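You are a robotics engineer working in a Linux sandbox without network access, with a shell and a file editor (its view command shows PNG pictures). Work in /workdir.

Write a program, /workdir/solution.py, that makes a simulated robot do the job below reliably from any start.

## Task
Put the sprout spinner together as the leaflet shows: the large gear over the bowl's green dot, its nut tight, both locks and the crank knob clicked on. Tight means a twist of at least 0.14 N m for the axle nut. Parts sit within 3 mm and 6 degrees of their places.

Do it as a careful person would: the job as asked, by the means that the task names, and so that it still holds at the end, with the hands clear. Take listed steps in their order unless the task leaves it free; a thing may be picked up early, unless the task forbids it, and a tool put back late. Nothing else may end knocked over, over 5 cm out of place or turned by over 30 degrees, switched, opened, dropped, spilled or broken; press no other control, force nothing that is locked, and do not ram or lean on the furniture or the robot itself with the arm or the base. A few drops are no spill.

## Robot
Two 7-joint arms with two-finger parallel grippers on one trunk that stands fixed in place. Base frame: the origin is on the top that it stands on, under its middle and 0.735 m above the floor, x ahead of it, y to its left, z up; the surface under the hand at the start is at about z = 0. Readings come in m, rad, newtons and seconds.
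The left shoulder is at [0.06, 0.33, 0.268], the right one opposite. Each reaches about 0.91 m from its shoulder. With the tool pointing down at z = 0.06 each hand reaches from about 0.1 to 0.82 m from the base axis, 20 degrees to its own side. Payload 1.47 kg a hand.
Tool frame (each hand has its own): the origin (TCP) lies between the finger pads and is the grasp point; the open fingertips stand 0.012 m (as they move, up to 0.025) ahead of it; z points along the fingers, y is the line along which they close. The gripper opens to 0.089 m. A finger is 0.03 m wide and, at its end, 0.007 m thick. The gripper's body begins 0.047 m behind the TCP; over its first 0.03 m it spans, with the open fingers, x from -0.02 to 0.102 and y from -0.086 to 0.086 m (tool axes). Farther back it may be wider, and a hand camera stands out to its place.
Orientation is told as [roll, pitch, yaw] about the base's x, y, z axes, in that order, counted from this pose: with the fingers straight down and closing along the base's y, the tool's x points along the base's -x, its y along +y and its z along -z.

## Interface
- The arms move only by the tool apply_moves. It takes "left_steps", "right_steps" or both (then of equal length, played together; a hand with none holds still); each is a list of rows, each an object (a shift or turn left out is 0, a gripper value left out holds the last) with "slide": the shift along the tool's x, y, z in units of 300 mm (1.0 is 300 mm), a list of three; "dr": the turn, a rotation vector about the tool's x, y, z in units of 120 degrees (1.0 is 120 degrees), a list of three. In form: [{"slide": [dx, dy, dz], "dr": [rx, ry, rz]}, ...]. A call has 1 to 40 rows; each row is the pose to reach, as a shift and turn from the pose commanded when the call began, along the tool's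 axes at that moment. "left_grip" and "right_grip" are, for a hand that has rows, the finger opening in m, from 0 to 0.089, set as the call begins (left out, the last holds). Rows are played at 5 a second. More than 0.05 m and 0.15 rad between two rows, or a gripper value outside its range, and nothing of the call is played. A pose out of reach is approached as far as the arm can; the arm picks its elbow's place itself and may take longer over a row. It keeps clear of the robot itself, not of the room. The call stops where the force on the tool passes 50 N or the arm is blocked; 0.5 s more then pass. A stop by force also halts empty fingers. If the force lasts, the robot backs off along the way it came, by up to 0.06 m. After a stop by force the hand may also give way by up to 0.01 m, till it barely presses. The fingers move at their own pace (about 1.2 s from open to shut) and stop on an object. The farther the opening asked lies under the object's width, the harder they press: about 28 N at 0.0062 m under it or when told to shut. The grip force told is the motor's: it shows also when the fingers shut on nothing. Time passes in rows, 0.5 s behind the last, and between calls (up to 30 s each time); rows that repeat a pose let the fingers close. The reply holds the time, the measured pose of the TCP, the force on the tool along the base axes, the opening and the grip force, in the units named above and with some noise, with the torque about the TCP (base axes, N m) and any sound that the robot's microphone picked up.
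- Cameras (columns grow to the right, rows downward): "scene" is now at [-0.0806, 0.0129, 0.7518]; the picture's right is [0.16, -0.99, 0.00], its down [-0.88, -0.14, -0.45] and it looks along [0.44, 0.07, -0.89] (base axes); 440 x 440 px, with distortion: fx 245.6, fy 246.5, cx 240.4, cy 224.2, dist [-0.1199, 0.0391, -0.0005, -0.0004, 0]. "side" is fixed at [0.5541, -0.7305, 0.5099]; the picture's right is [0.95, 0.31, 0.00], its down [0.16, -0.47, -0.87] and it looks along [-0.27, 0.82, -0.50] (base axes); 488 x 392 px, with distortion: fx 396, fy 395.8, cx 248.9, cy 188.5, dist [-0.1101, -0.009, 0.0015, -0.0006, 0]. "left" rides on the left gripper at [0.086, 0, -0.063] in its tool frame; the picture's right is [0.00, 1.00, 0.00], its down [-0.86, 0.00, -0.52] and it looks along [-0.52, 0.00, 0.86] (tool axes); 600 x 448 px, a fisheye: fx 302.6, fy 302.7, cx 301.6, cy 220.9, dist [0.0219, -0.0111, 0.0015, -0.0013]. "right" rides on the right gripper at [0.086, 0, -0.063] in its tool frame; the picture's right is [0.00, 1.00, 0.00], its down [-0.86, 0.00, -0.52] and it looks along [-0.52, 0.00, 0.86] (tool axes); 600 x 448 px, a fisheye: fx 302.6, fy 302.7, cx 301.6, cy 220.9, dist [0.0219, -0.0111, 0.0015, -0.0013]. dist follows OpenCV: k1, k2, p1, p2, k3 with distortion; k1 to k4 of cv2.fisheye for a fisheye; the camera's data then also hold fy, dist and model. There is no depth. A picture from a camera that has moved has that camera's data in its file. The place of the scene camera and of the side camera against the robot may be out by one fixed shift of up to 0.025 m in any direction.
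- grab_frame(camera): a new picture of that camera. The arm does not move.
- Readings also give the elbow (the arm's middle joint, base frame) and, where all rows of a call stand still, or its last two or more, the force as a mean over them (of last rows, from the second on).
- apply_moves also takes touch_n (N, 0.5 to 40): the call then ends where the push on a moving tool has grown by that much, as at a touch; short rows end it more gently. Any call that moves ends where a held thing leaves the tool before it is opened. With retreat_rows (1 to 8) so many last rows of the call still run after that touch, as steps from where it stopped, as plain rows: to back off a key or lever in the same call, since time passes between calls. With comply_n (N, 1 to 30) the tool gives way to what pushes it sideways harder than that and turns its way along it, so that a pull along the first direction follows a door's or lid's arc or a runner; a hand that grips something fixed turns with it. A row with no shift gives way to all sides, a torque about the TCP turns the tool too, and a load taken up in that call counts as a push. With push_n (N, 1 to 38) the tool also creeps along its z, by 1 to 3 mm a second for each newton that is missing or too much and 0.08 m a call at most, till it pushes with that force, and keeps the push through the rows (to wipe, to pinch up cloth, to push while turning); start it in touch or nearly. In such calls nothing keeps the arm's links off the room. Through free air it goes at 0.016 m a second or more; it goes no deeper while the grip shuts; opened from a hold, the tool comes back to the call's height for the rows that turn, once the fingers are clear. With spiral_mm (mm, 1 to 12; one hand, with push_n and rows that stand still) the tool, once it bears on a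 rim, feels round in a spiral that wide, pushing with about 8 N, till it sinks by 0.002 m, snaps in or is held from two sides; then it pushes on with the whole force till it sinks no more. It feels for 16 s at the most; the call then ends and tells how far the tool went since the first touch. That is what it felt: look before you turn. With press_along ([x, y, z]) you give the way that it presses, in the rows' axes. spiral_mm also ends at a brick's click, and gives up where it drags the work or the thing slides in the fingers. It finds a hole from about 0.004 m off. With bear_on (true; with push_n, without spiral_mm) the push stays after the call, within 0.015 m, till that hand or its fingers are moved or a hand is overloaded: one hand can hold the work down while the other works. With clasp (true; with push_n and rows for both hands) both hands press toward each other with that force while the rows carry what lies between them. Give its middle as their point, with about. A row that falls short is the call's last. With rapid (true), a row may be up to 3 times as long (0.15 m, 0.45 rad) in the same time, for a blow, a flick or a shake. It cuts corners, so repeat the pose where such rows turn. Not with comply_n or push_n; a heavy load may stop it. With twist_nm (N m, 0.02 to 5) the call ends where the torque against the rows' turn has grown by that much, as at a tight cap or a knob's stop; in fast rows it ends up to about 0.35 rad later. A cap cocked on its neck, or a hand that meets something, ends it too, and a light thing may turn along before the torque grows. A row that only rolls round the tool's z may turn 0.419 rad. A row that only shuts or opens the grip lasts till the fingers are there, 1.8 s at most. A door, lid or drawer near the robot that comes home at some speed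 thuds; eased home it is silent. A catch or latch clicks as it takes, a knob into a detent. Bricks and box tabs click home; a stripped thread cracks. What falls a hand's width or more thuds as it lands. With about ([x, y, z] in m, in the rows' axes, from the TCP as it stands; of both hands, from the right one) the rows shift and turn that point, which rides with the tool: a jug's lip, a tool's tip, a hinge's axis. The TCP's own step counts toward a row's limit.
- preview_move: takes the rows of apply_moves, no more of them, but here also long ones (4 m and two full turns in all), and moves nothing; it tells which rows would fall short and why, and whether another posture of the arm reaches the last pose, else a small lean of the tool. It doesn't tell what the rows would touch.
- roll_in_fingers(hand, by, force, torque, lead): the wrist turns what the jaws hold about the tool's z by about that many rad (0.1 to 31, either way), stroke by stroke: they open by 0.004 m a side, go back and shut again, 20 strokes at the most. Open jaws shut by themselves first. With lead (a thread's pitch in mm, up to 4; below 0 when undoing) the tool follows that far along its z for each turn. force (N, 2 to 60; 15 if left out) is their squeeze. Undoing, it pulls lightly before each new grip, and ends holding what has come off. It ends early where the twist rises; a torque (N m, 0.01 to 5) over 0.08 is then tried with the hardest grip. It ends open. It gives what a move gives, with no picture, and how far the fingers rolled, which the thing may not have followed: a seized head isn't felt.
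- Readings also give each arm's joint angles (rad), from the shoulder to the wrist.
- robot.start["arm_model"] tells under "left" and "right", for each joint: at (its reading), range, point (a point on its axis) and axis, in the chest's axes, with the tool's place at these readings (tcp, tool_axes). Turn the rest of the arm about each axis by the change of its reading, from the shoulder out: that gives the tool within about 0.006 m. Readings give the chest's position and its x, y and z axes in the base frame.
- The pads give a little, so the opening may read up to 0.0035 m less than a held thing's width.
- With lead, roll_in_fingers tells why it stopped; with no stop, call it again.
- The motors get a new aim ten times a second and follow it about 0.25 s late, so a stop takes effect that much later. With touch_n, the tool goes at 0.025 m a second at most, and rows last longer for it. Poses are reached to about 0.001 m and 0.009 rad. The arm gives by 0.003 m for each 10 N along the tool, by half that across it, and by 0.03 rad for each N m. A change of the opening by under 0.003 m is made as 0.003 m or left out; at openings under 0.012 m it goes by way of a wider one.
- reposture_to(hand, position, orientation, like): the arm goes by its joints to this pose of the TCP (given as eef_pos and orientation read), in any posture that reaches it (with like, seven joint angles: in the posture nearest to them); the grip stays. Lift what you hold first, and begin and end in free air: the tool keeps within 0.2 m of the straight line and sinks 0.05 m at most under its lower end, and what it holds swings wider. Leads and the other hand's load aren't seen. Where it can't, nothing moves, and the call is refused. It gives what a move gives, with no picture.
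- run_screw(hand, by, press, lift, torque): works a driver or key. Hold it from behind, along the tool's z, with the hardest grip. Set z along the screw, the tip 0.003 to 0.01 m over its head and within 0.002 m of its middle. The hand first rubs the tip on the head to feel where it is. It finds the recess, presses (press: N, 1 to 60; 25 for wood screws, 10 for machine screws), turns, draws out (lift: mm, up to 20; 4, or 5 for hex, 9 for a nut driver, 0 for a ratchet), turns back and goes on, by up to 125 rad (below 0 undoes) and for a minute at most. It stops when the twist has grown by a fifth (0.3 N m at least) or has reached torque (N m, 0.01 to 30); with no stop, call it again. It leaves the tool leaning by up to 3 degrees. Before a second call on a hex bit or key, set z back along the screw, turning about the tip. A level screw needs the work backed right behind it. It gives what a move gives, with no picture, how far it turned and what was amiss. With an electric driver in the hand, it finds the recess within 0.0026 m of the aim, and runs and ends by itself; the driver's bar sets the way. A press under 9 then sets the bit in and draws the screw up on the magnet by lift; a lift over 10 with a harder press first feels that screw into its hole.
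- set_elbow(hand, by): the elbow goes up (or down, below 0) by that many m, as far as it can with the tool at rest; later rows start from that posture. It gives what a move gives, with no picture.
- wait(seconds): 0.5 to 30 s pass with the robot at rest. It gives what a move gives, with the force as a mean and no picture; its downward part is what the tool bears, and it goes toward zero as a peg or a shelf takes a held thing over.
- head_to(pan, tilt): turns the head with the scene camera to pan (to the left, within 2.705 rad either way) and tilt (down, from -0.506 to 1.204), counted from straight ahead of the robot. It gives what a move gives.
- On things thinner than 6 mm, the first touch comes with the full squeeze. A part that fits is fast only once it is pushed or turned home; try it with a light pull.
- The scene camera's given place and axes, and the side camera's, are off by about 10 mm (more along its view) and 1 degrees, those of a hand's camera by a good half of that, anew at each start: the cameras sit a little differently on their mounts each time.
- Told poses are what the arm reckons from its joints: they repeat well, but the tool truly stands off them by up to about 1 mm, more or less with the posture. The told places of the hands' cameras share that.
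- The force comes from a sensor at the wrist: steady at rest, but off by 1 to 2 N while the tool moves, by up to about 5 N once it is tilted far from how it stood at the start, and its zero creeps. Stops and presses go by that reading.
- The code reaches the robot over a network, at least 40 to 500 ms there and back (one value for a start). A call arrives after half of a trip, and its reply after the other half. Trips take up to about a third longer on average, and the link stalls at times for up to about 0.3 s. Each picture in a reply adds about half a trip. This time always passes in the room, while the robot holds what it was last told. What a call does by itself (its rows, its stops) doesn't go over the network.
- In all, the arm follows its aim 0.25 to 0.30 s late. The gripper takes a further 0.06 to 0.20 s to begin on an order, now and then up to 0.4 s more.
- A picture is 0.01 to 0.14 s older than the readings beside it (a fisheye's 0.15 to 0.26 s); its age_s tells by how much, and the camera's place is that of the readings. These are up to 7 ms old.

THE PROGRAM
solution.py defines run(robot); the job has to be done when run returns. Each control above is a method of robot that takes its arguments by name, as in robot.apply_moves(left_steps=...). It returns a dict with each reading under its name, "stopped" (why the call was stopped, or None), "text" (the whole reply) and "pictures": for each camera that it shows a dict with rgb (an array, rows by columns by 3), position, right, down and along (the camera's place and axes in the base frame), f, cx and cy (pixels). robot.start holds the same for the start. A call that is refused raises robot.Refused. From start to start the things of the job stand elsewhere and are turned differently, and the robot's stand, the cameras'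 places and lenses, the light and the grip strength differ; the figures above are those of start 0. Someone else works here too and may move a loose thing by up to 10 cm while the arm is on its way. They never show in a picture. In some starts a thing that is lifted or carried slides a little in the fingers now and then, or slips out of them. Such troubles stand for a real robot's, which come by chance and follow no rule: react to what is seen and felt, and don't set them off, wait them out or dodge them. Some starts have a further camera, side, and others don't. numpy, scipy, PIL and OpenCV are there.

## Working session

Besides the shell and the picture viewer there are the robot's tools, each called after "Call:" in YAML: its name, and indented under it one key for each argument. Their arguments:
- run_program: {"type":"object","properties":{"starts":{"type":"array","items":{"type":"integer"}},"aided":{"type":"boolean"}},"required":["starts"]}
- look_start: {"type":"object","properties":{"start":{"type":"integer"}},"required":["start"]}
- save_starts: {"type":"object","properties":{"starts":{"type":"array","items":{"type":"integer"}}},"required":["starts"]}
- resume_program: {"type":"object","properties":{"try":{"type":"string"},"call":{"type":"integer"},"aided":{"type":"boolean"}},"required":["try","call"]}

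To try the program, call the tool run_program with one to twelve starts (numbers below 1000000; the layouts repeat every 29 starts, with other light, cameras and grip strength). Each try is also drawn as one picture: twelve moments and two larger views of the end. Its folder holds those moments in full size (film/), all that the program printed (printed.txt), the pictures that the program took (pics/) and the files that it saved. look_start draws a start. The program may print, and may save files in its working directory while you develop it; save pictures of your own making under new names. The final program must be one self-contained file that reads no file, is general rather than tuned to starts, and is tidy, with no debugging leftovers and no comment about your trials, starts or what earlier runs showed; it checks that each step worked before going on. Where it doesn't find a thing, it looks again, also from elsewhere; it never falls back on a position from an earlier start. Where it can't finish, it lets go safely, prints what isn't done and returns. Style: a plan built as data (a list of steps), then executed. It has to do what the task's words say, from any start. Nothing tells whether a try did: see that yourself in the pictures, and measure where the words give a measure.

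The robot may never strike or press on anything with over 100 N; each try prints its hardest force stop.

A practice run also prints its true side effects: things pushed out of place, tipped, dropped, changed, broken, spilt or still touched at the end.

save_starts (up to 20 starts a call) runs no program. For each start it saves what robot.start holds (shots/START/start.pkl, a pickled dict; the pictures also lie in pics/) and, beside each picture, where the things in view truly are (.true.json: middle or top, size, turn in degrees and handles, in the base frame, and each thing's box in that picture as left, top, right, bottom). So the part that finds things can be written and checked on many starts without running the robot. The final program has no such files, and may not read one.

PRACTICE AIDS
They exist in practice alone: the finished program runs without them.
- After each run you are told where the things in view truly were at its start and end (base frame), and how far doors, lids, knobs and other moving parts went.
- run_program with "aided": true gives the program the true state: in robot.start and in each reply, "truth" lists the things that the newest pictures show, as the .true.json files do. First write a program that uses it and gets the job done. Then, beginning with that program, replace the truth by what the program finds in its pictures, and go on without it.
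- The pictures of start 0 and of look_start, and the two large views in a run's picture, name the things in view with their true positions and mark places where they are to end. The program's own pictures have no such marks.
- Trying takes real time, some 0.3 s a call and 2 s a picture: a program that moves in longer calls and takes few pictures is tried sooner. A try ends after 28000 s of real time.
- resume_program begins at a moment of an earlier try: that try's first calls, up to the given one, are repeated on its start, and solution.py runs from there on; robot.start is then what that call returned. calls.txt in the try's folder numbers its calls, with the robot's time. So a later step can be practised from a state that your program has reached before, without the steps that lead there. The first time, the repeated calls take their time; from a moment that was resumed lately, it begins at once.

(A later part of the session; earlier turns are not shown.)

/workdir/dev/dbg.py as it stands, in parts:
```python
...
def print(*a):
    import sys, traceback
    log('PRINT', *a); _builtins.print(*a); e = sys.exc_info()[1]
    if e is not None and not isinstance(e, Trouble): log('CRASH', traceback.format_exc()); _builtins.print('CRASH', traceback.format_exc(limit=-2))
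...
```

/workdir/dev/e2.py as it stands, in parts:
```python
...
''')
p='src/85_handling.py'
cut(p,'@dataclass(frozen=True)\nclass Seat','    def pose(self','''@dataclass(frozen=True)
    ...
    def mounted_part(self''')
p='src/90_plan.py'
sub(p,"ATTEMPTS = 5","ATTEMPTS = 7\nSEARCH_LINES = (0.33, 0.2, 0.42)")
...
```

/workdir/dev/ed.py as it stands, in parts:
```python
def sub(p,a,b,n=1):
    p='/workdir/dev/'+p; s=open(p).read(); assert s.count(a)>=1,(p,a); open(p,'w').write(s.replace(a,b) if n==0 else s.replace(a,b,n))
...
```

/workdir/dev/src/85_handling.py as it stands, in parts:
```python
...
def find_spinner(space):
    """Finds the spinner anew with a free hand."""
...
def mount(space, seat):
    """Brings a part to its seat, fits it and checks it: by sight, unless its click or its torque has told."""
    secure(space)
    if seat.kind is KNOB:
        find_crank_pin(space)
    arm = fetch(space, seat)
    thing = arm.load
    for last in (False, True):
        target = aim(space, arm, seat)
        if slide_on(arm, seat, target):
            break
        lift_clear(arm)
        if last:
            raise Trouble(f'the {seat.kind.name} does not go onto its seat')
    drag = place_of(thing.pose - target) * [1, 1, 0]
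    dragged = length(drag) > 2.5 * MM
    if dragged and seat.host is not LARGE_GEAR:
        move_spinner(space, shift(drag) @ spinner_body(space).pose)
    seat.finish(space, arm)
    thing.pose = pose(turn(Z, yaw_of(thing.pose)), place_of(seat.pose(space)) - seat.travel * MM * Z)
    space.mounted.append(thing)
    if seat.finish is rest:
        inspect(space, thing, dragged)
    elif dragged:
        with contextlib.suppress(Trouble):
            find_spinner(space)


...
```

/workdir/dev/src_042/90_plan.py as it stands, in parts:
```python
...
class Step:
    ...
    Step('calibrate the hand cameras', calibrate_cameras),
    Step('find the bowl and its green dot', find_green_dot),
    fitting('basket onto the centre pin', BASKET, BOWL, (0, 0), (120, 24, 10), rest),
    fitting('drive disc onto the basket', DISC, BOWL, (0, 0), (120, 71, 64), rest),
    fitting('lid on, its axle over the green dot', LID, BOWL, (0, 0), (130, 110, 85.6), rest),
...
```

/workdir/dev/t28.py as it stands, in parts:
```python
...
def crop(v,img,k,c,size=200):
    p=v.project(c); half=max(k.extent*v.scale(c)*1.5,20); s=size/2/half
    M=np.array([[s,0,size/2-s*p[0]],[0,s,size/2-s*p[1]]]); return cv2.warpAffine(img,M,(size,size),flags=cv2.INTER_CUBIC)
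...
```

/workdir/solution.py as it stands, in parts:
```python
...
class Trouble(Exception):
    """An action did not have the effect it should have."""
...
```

```bash
cd /workdir/dev; cat > e1.py <<'E'
from ed import *
sub('src/90_plan.py', """    Step('find the bowl and its green dot', find_green_dot),
""", """    Step('find the bowl and its green dot', find_green_dot),
    Step('measure how the bowl stands and is turned', find_spinner),
""")
sub('src/85_handling.py', """            raise Trouble(f'the {seat.kind.name} does not go onto its seat')
""", """            raise Trouble(f'the {seat.kind.name} does not go onto its seat')
        find_spinner(space)
""")
E
python e1.py; cd /workdir; python dev/build.py; cp solution.py dev/solution_043.py; cp -r dev/src dev/src_043; awk 'length>120' solution.py; python -c "import solution; print(len(solution.PLAN))"; python -m pyflakes solution.py 2>&1 | head; wc -l solution.py; grep -n "def move_spinner" -A14 solution.py; grep -n "^class Kind" -A30 solution.py | grep -n -i "wide\|eared"; grep -n "def wide\|def eared" -A3 solution.py
```

```text
2620 lines
15
python3.13: No module named pyflakes
2619 solution.py
2215:def move_spinner(space, T):
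2216-    """Slides and turns all that is mounted so that the spinner's body comes to a pose, or to that pose turned round."""
2217-    body = spinner_body(space).pose
2218-    turned = about(place_of(body), spin(Z, wrap(yaw_of(T) - yaw_of(body), math.pi)))
2219-    motion = shift(place_of(T - body) * [1, 1, 0]) @ turned
2220-    for thing in space.mounted:
2221-        thing.pose = motion @ thing.pose
2222-
2223-
2224-def spinner_body(space):
2225-    """The part to know the spinner's place by: its lid if that is on, and else its bowl."""
2226-    return [thing for thing in space.mounted if thing.kind.eared][-1]
2227-
2228-
2229-def check_spinner(space, view):
17:412-    eared: bool = False
441:    def wide(self):
442-        return self.radius > 0.05
443-
444-    @property
```

Call:
run_program:
  starts: [246,251,227,228,229,230]

```text
start 246: the program ran to its end; ended at 1100 s after 452 calls; force stops 0; side effects: none; picture: runs/043_start246/film.png
truly, at the start (base frame, m): spinner bowl middle [0.283, -0.2, 0.052], turned -97.0 degrees; spinner basket middle [0.25, 0.038, 0.04], turned -98.0 degrees; drive disc middle [0.462, 0.156, 0.033], turned -88.0 degrees; spinner lid middle [0.415, -0.606, 0.024], turned 110.0 degrees; small gear middle [0.414, -0.051, 0.02], turned 140.0 degrees; large gear middle [0.132, -0.575, 0.016], turned 72.0 degrees; lid lock middle [0.299, 0.209, 0.02], turned -177.0 degrees; lid lock middle [0.208, -0.391, 0.02], turned 178.0 degrees; axle nut middle [0.376, -0.349, 0.013], turned -144.0 degrees; black crank knob middle [0.133, -0.5, 0.01], turned 85.0 degrees; spinner parts board middle [0.322, 0.089, 0.005], turned -98.0 degrees; sprout spinner leaflet middle [0.61, -0.231, 0.133], turned -90.0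 degrees; spinner parts board middle [0.312, -0.517, 0.005], turned -90.0 degrees
truly, at the end (base frame, m): spinner bowl middle [0.217, -0.176, 0.052], turned -103.0 degrees; spinner basket middle [0.217, -0.176, 0.04], turned 102.0 degrees; drive disc middle [0.217, -0.176, 0.087], turned -153.0 degrees; spinner lid middle [0.217, -0.176, 0.1], turned -102.0 degrees; small gear middle [0.217, -0.176, 0.1], turned -89.0 degrees; large gear middle [0.171, -0.166, 0.101], turned 85.0 degrees; lid lock middle [0.237, -0.086, 0.101], turned 167.0 degrees; lid lock middle [0.197, -0.266, 0.101], turned -152.0 degrees; axle nut middle [0.17, -0.166, 0.118], turned -53.0 degrees; black crank knob middle [0.173, -0.14, 0.12], turned 101.0 degrees; sprout spinner leaflet middle [0.61, -0.231, 0.133], turned -90.0 degrees; spinner parts board middle [0.322, 0.089, 0.005], turned -98.0 degrees
calibrate the hand cameras: the bowl is lost: the left camera does not show it where it was
The spinner is put together.

start 251: the program ran to its end; ended at 1043 s after 488 calls; force stops 0; side effects: none; picture: runs/043_start251/film.png
truly, at the start (base frame, m): spinner bowl middle [0.335, 0.299, 0.052], turned -82.0 degrees; spinner basket middle [0.16, 0.527, 0.039], turned -6.0 degrees; drive disc middle [0.356, 0.735, 0.032], turned -93.0 degrees; spinner lid middle [0.404, -0.084, 0.024], turned 11.0 degrees; small gear middle [0.474, 0.653, 0.02], turned -24.0 degrees; large gear middle [0.127, 0.074, 0.016], turned -117.0 degrees; lid lock middle [0.421, 0.429, 0.009], turned 174.0 degrees; lid lock middle [0.254, -0.207, 0.01], turned -54.0 degrees; axle nut middle [0.236, 0.044, 0.023], turned 140.0 degrees; black crank knob middle [0.198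, -0.113, 0.02], turned 36.0 degrees; spinner parts board middle [0.329, 0.594, 0.005], turned -95.0 degrees; spinner parts board middle [0.313, 0.007, 0.005], turned -85.0 degrees; sprout spinner leaflet middle [0.613, 0.267, 0.133], turned -92.0 degrees
truly, at the end (base frame, m): spinner bowl middle [0.333, 0.303, 0.052], turned -87.0 degrees; spinner basket middle [0.333, 0.303, 0.04], turned -159.0 degrees; drive disc middle [0.333, 0.303, 0.087], turned -128.0 degrees; spinner lid middle [0.333, 0.303, 0.1], turned -87.0 degrees; small gear middle [0.333, 0.303, 0.1], turned -133.0 degrees; large gear middle [0.285, 0.3, 0.101], turned -71.0 degrees; lid lock middle [0.338, 0.211, 0.101], turned -19.0 degrees; lid lock middle [0.328, 0.395, 0.101], turned -72.0 degrees; axle nut middle [0.285, 0.3, 0.118], turned 147.0 degrees; black crank knob middle [0.293, 0.275, 0.12], turned -106.0 degrees; spinner parts board middle [0.313, 0.007, 0.005], turned -85.0 degrees; napkin middle [0.281, -0.294, 0.022], its own corners [[0.389, -0.296, 0.006], [0.291, -0.258, 0.001], [0.171, -0.268, 0.001], [0.261, -0.352, 0.001]], 16% lying open
The spinner is put together.

start 227: the program ran to its end; ended at 716 s after 383 calls; force stops 0; side effects: none; picture: runs/043_start227/film.png
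truly, at the start (base frame, m): spinner bowl middle [0.272, -0.03, 0.052], turned -101.0 degrees; spinner basket middle [0.184, 0.195, 0.04], turned 99.0 degrees; drive disc middle [0.207, 0.446, 0.031], turned -173.0 degrees; spinner lid middle [0.377, -0.307, 0.024], turned -98.0 degrees; small gear middle [0.414, 0.366, 0.02], turned 1.0 degrees; large gear middle [0.207, -0.251, 0.021], turned -12.0 degrees; lid lock middle [0.483, 0.226, 0.009], turned 101.0 degrees; lid lock middle [0.301, -0.449, 0.02], turned -143.0 degrees; axle nut middle [0.259, -0.439, 0.023], turned -121.0 degrees; black crank knob middle [0.261, -0.337, 0.02], turned 143.0 degrees; spinner parts board middle [0.321, 0.297, 0.005], turned -90.0 degrees; sprout spinner leaflet middle [0.61, 0.014, 0.133], turned -91.0 degrees
truly, at the end (base frame, m): spinner bowl middle [0.272, -0.03, 0.052], turned -101.0 degrees; spinner basket middle [0.272, -0.03, 0.04], turned 120.0 degrees; drive disc middle [0.272, -0.03, 0.087], turned 81.0 degrees; spinner lid middle [0.272, -0.03, 0.1], turned -101.0 degrees; small gear middle [0.414, 0.366, 0.02], turned 1.0 degrees; large gear middle [0.207, -0.251, 0.021], turned -12.0 degrees; lid lock middle [0.507, 0.197, 0.009], turned -14.0 degrees; lid lock middle [0.255, -0.12, 0.101], turned -63.0 degrees; axle nut middle [0.259, -0.439, 0.023], turned -121.0 degrees; black crank knob middle [0.262, -0.335, 0.019], turned 53.0 degrees; spinner parts board middle [0.321, 0.297, 0.005], turned -90.0 degrees; sprout spinner leaflet middle [0.61, 0.014, 0.133], turned -91.0 degrees; spinner parts board middle [0.315, -0.319, 0.005], turned -98.0 degrees; napkin middle [0.281, -0.594, 0.022], its own corners [[0.389, -0.596, 0.006], [0.291, -0.558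, 0.001], [0.171, -0.568, 0.001], [0.26, -0.652, 0.001]], 16% lying open
click the second lock on: the fingers met something on their way to the lock
click the second lock on: the fingers met something on their way to the lock
click the second lock on: no grip on the lock leads to its seat
click the second lock on: the fingers met something on their way to the lock
click the second lock on: the fingers met something on their way to the lock
click the second lock on: the lock slipped out of the fingers
click the second lock on: no grip on the lock leads to its seat
click the second lock on: no grip on the lock leads to its seat
click the second lock on: no grip on the lock leads to its seat
click the second lock on: no grip on the lock leads to its seat
Not done: click the second lock on; slide the spinner out if it stands too close for turning the nut; small gear onto the shaft; large gear onto the axle; screw the nut tight; click the knob onto the crank pin; take the hands clear

start 228: the program ran to its end; ended at 1002 s after 444 calls; force stops 0; side effects: none; picture: runs/043_start228/film.png
truly, at the start (base frame, m): spinner bowl middle [0.316, 0.289, 0.052], turned -89.0 degrees; spinner basket middle [0.187, 0.526, 0.04], turned 76.0 degrees; drive disc middle [0.309, 0.75, 0.03], turned 79.0 degrees; spinner lid middle [0.374, 0.033, 0.024], turned -93.0 degrees; small gear middle [0.355, 0.508, 0.02], turned 154.0 degrees; large gear middle [0.155, 0.135, 0.018], turned 54.0 degrees; lid lock middle [0.433, 0.49, 0.02], turned 140.0 degrees; lid lock middle [0.309, -0.136, 0.01], turned 67.0 degrees; axle nut middle [0.239, -0.078, 0.023], turned 19.0 degrees; black crank knob middle [0.336, -0.099, 0.019], turned 36.0 degrees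; spinner parts board middle [0.313, 0.016, 0.005], turned -93.0 degrees; sprout spinner leaflet middle [0.602, 0.294, 0.133], turned -89.0 degrees; spinner parts board middle [0.311, 0.585, 0.005], turned -85.0 degrees
truly, at the end (base frame, m): spinner bowl middle [0.304, 0.288, 0.052], turned -88.0 degrees; spinner basket middle [0.304, 0.288, 0.04], turned 6.0 degrees; drive disc middle [0.303, 0.288, 0.087], turned 90.0 degrees; spinner lid middle [0.303, 0.288, 0.1], turned -88.0 degrees; small gear middle [0.303, 0.288, 0.1], turned 89.0 degrees; large gear middle [0.255, 0.286, 0.101], turned 42.0 degrees; lid lock middle [0.307, 0.196, 0.101], turned 58.0 degrees; lid lock middle [0.3, 0.38, 0.101], turned 60.0 degrees; axle nut middle [0.255, 0.286, 0.118], turned 119.0 degrees; black crank knob middle [0.274, 0.303, 0.12], turned 76.0 degrees; sprout spinner leaflet middle [0.602, 0.294, 0.133], turned -89.0 degrees
The spinner is put together.

start 229: the program ran to its end; ended at 931 s after 441 calls; force stops 0; side effects: none; picture: runs/043_start229/film.png
truly, at the start (base frame, m): spinner bowl middle [0.29, 0.107, 0.052], turned -90.0 degrees; spinner basket middle [0.229, 0.299, 0.04], turned -90.0 degrees; drive disc middle [0.376, 0.518, 0.032], turned -26.0 degrees; spinner lid middle [0.409, -0.248, 0.024], turned 178.0 degrees; small gear middle [0.209, 0.555, 0.01], turned -180.0 degrees; large gear middle [0.405, -0.096, 0.021], turned 78.0 degrees; lid lock middle [0.42, 0.304, 0.02], turned -151.0 degrees; lid lock middle [0.24, -0.057, 0.01], turned -76.0 degrees; axle nut middle [0.263, -0.399, 0.013], turned 12.0 degrees; black crank knob middle [0.309, -0.13, 0.02], turned 25.0 degrees; sprout spinner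 leaflet middle [0.607, 0.102, 0.133], turned -89.0 degrees; spinner parts board middle [0.328, 0.377, 0.005], turned -91.0 degrees; spinner parts board middle [0.328, -0.223, 0.005], turned -91.0 degrees
truly, at the end (base frame, m): spinner bowl middle [0.246, 0.141, 0.052], turned -100.0 degrees; spinner basket middle [0.246, 0.141, 0.04], turned -151.0 degrees; drive disc middle [0.246, 0.141, 0.087], turned -33.0 degrees; spinner lid middle [0.246, 0.141, 0.1], turned -100.0 degrees; small gear middle [0.246, 0.141, 0.1], turned -41.0 degrees; large gear middle [0.199, 0.15, 0.101], turned -69.0 degrees; lid lock middle [0.262, 0.231, 0.101], turned -147.0 degrees; lid lock middle [0.229, 0.05, 0.101], turned -79.0 degrees; axle nut middle [0.199, 0.15, 0.118], turned 87.0 degrees; black crank knob middle [0.209, 0.125, 0.12], turned -54.0 degrees; spinner parts board middle [0.328, -0.223, 0.005], turned -91.0 degrees; napkin middle [0.281, -0.494, 0.022], its own corners [[0.389, -0.496, 0.006], [0.291, -0.458, 0.001], [0.171, -0.468, 0.001], [0.26, -0.552, 0.001]], 16% lying open
calibrate the hand cameras: the bowl is lost: the right camera does not show it where it was
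The spinner is put together.

start 230: the program ran to its end; ended at 883 s after 397 calls; force stops 0; side effects: none; picture: runs/043_start230/film.png
truly, at the start (base frame, m): spinner bowl middle [0.341, -0.083, 0.052], turned -86.0 degrees; spinner basket middle [0.16, 0.145, 0.038], turned 30.0 degrees; drive disc middle [0.463, 0.276, 0.033], turned -160.0 degrees; spinner lid middle [0.378, -0.404, 0.024], turned -76.0 degrees; small gear middle [0.384, 0.063, 0.015], turned -108.0 degrees; large gear middle [0.187, -0.366, 0.02], turned 145.0 degrees; lid lock middle [0.353, 0.252, 0.02], turned -65.0 degrees; lid lock middle [0.393, -0.246, 0.01], turned 158.0 degrees; axle nut middle [0.207, -0.468, 0.023], turned -109.0 degrees; black crank knob middle [0.171, -0.271, 0.01], turned -139.0 degrees; spinner parts board middle [0.322, 0.205, 0.005], turned -84.0 degrees; sprout spinner leaflet middle [0.617, -0.136, 0.133], turned -92.0 degrees; spinner parts board middle [0.34, -0.42, 0.005], turned -90.0 degrees
truly, at the end (base frame, m): spinner bowl middle [0.34, -0.083, 0.052], turned -86.0 degrees; spinner basket middle [0.34, -0.083, 0.04], turned 103.0 degrees; drive disc middle [0.34, -0.083, 0.087], turned 136.0 degrees; spinner lid middle [0.34, -0.083, 0.1], turned -86.0 degrees; small gear middle [0.34, -0.083, 0.1], turned 74.0 degrees; large gear middle [0.293, -0.087, 0.101], turned 167.0 degrees; lid lock middle [0.334, 0.009, 0.101], turned -117.0 degrees; lid lock middle [0.346, -0.175, 0.101], turned 175.0 degrees; axle nut middle [0.292, -0.086, 0.118], turned -1.0 degrees; black crank knob middle [0.267, -0.081, 0.12], turned 127.0 degrees; sprout spinner leaflet middle [0.617, -0.136, 0.133], turned -92.0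 degrees; spinner parts board middle [0.322, 0.205, 0.005], turned -84.0 degrees; spinner parts board middle [0.34, -0.42, 0.005], turned -90.0 degrees
The spinner is put together.
```

```bash
cd /workdir; cmp solution.py dev/solution_043.py && echo same; for n in 246 251 227 228 229 230; do echo "== $n"; cat runs/043_start$n/printed.txt; grep -ci "click" runs/043_start$n/calls.txt; grep -i "roll_in" runs/043_start$n/calls.txt | cut -c1-260 | tail -2; done; ls runs/043_start227 | head; ls runs/043_start227/pics | wc -l
```

```text
same
== 246
calibrate the hand cameras: the bowl is lost: the left camera does not show it where it was
The spinner is put together.
0
403 978.0 s roll_in_fingers
405 997.2 s roll_in_fingers
== 251
The spinner is put together.
0
423 894.1 s roll_in_fingers
424 917.4 s roll_in_fingers
== 227
click the second lock on: the fingers met something on their way to the lock
click the second lock on: the fingers met something on their way to the lock
click the second lock on: no grip on the lock leads to its seat
click the second lock on: the fingers met something on their way to the lock
click the second lock on: the fingers met something on their way to the lock
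click the second lock on: the lock slipped out of the fingers
click the second lock on: no grip on the lock leads to its seat
click the second lock on: no grip on the lock leads to its seat
click the second lock on: no grip on the lock leads to its seat
click the second lock on: no grip on the lock leads to its seat
Not done: click the second lock on; slide the spinner out if it stands too close for turning the nut; small gear onto the shaft; large gear onto the axle; screw the nut tight; click the knob onto the crank pin; take the hands clear
0
== 228
The spinner is put together.
0
394 894.1 s roll_in_fingers
396 913.4 s roll_in_fingers
== 229
calibrate the hand cameras: the bowl is lost: the right camera does not show it where it was
The spinner is put together.
0
393 813.9 s roll_in_fingers
394 838.9 s roll_in_fingers
== 230
The spinner is put together.
0
356 762.5 s roll_in_fingers
357 797.8 s roll_in_fingers
calls.txt
film
film.png
pics
printed.txt
solution.py
176
```

View /workdir/runs/043_start227/film.png

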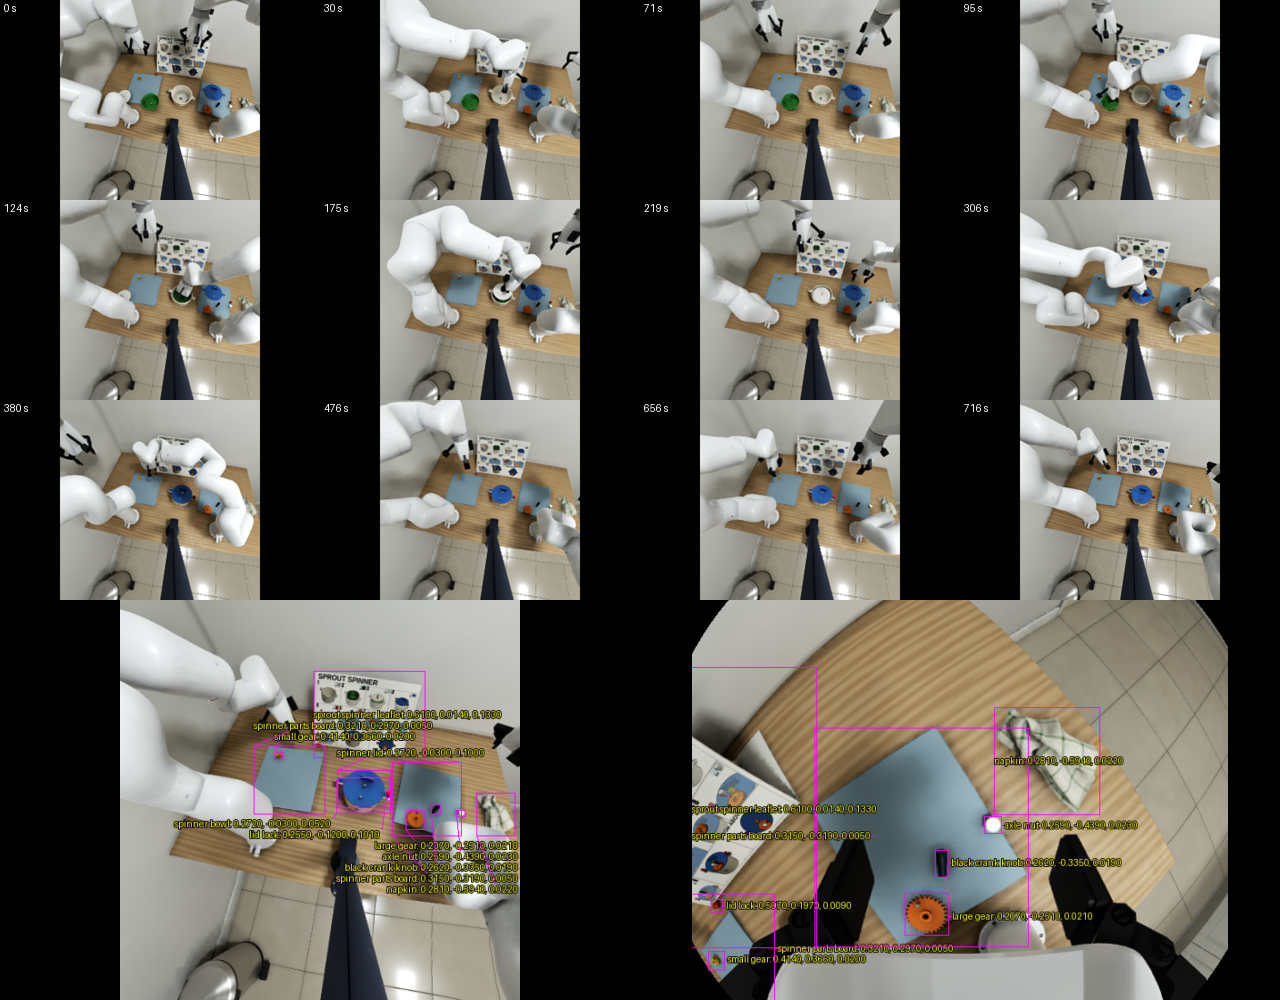

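```bash
cd /workdir; python - <<'E'
from PIL import Image, ImageDraw
ns=[246,251,228,229,230]
W=Image.new('RGB',(1800,1200))
for i,n in enumerate(ns):
    im=Image.open(f'runs/043_start{n}/film.png').convert('RGB')
    c=im.crop((120,600,520,1000)).resize((600,600),Image.LANCZOS)
    ImageDraw.Draw(c).text((8,8),str(n),fill=(255,0,0))
    W.paste(c,((i%3)*600,(i//3)*600))
W.save('view/ends043.png')
E
grep -n "def screw_tight" -A32 solution.py; grep -n "^def click" -A22 solution.py; grep -n "open(\|truth\|pickle\|imwrite\|\.save(" solution.py; for n in 223 224 225 226; do echo "== $n"; cat runs/042_start$n/printed.txt; done
```

```text
2429:def screw_tight(space, arm):
2430-    """Turns the nut down till it takes the torque. One that binds within its first turns is undone again.
2431-
2432-    Beside a column the robot's own long strokes would wedge the hand, so there it is wound back for each short one.
2433-    """
2434-    cramped = min(length((place_of(arm.tool) - other.base)[:2]) for other in space.arms) < LONG_STROKE_ROOM
2435-    stroke, wound_back = 2 * NUT_SWEEP * DEG if cramped else 25, turn(Z, NUT_SWEEP * DEG) @ arm.tool[:3, :3]
2436-    arm.load, rolled = None, 0
2437-    for _ in range(40 if cramped else 4):
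2438-        if cramped:
2439-            arm.go(pose(wound_back, place_of(arm.tool)))
2440-        text = arm.command('roll_in_fingers', hand=arm.name, by=stroke, lead=NUT_LEAD, torque=NUT_TORQUE)['text']
2441-        rolled += float(re.search(r'fingers rolled: *([-\d.]+)', text)[1])
2442-        if 'rose to the torque' in text and rolled > NUT_LEAST_TURNS * 2 * math.pi:
2443-            return let_go(space, arm)
2444-    arm.command('roll_in_fingers', hand=arm.name, by=-min(rolled + 3, 25), lead=-NUT_LEAD)
2445-    raise Trouble('the nut does not screw down tight')
2446-
2447-
2448-def seated_fit(space, thing):
2449-    """The fit of a mounted part in new pictures, which is higher up if the part has caught on something."""
2450-    views = [view_of(space, thing, view) for view in look_twice(space, thing)]
2451-    found = refine(thing.kind, thing.pose, views, slack(1, 0.7, 0.5, 5), rough=False)
2452-    raised = max((refine(thing.kind, shift(height * MM * Z) @ thing.pose, views, slack(1.5, 2, 2, 5), rough=False)
2453-                  for height in (6, 10, 14, 19)), key=lambda other: other.quality)
2454-    return raised if raised.quality > max(1.25 * found.quality, PLAUSIBLE) else found
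2455-
2456-
2457-def inspect(space, thing, dragged):
2458-    """Looks whether a part that counts as mounted sits in its place, and makes it a loose part again if not."""
2459-    for searched in (dragged, True):
2460-        if searched:
2461-            with contextlib.suppress(Trouble):
2407:def click(space, arm):
2408-    """Pushes the part home: in the grip, and then with the shut fingertips on its top if it is not fast."""
2409-    thing, wanted = arm.load, space.clicks_wanted + 1
2410-    if space.link.clicks < wanted:
2411-        push_till_click(space, arm, thing, (14, 18, 22))
2412-    let_go(space, arm)
2413-    for _ in range(2):
2414-        if space.link.clicks < wanted:
2415-            push_with_fingertips(space, thing)
2416-    if space.link.clicks < wanted:
2417-        raise Trouble(f'the {thing.kind.name} does not click')
2418-
2419-
2420-def secure(space):
2421-    """Clicks on again any part that was heard to pop off."""
2422-    for thing in [thing for thing in space.mounted if thing.kind in CLICKING] * 2:
2423-        if space.link.clicks < space.clicks_wanted:
2424-            push_with_fingertips(space, thing)
2425-    if space.link.clicks < space.clicks_wanted:
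2426-        raise Trouble('a part that was clicked on has come loose')
2427-
2428-
2429-def screw_tight(space, arm):
== 223
The spinner is put together.
== 224
The spinner is put together.
== 225
The spinner is put together.
== 226
The spinner is put together.
```

View /workdir/view/ends043.png

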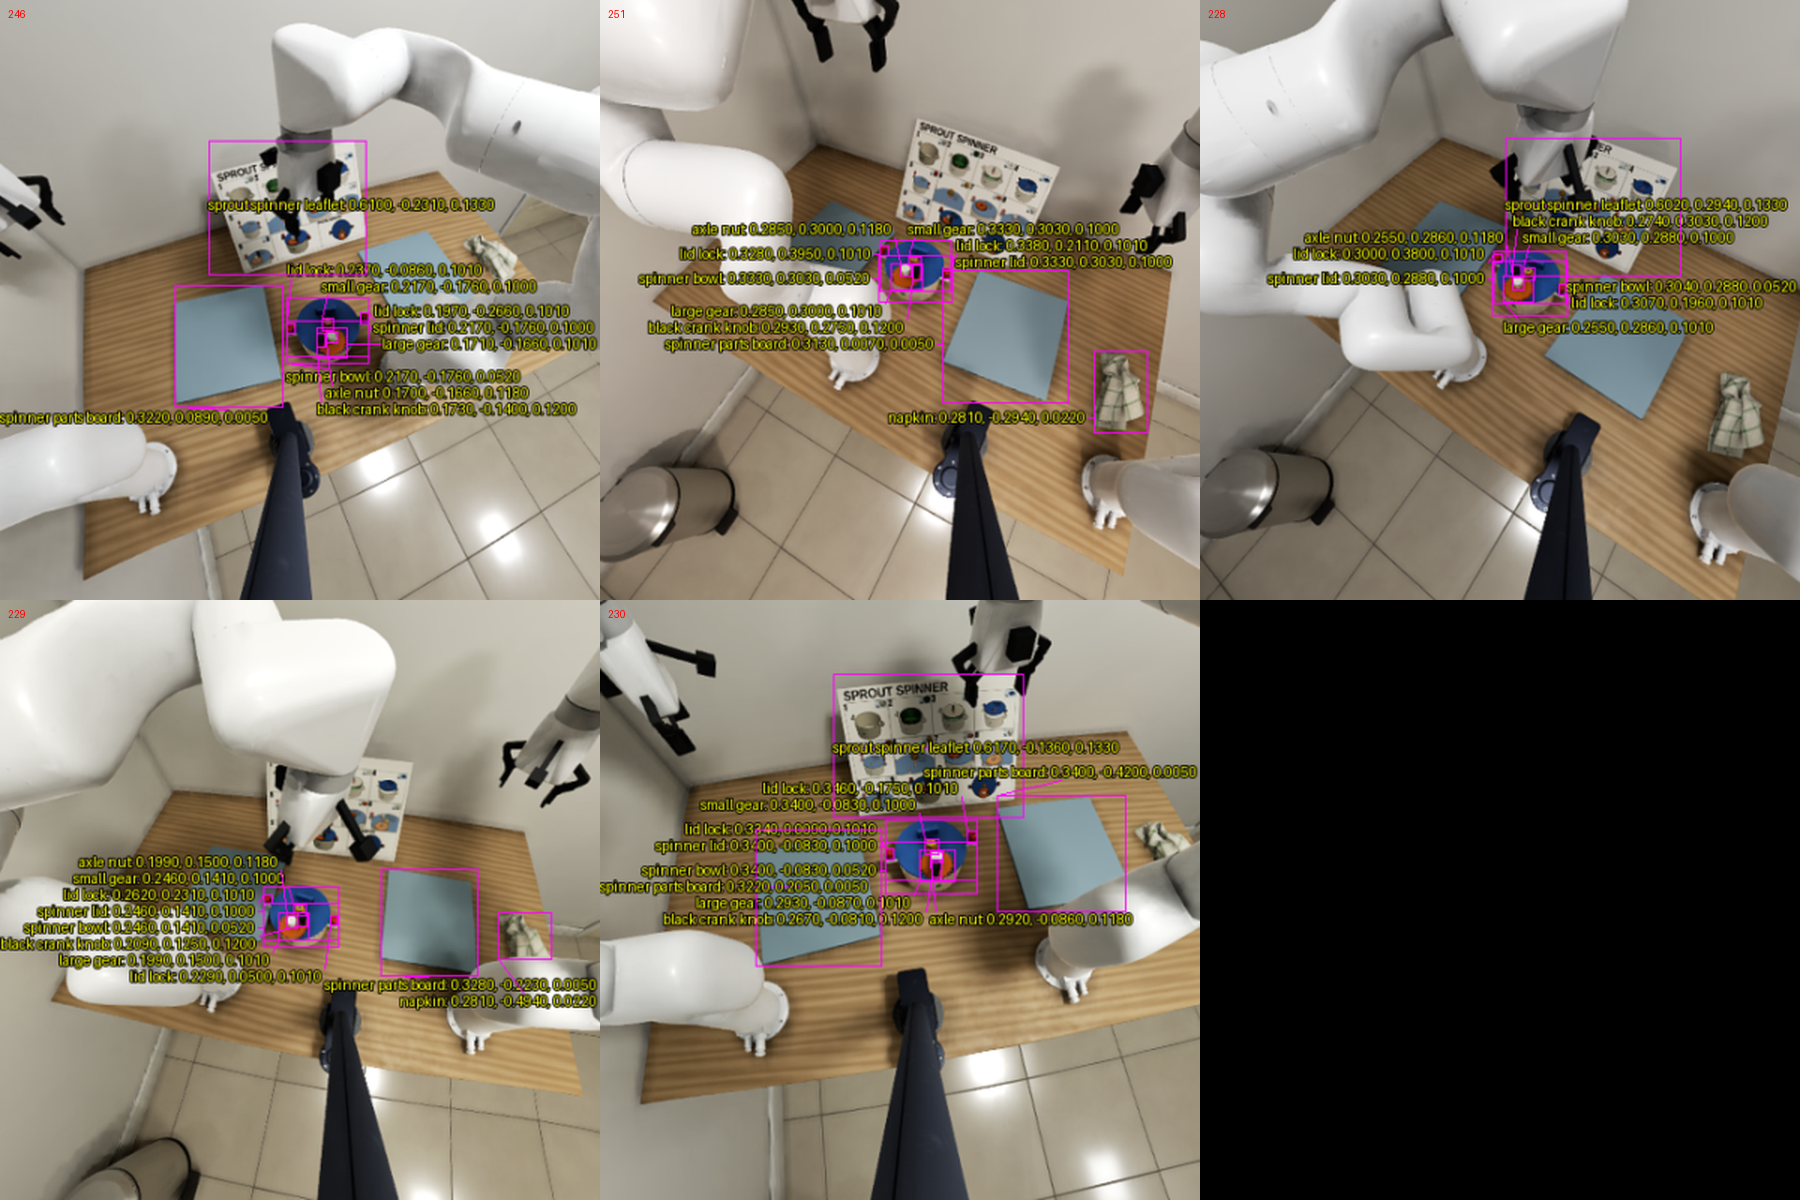

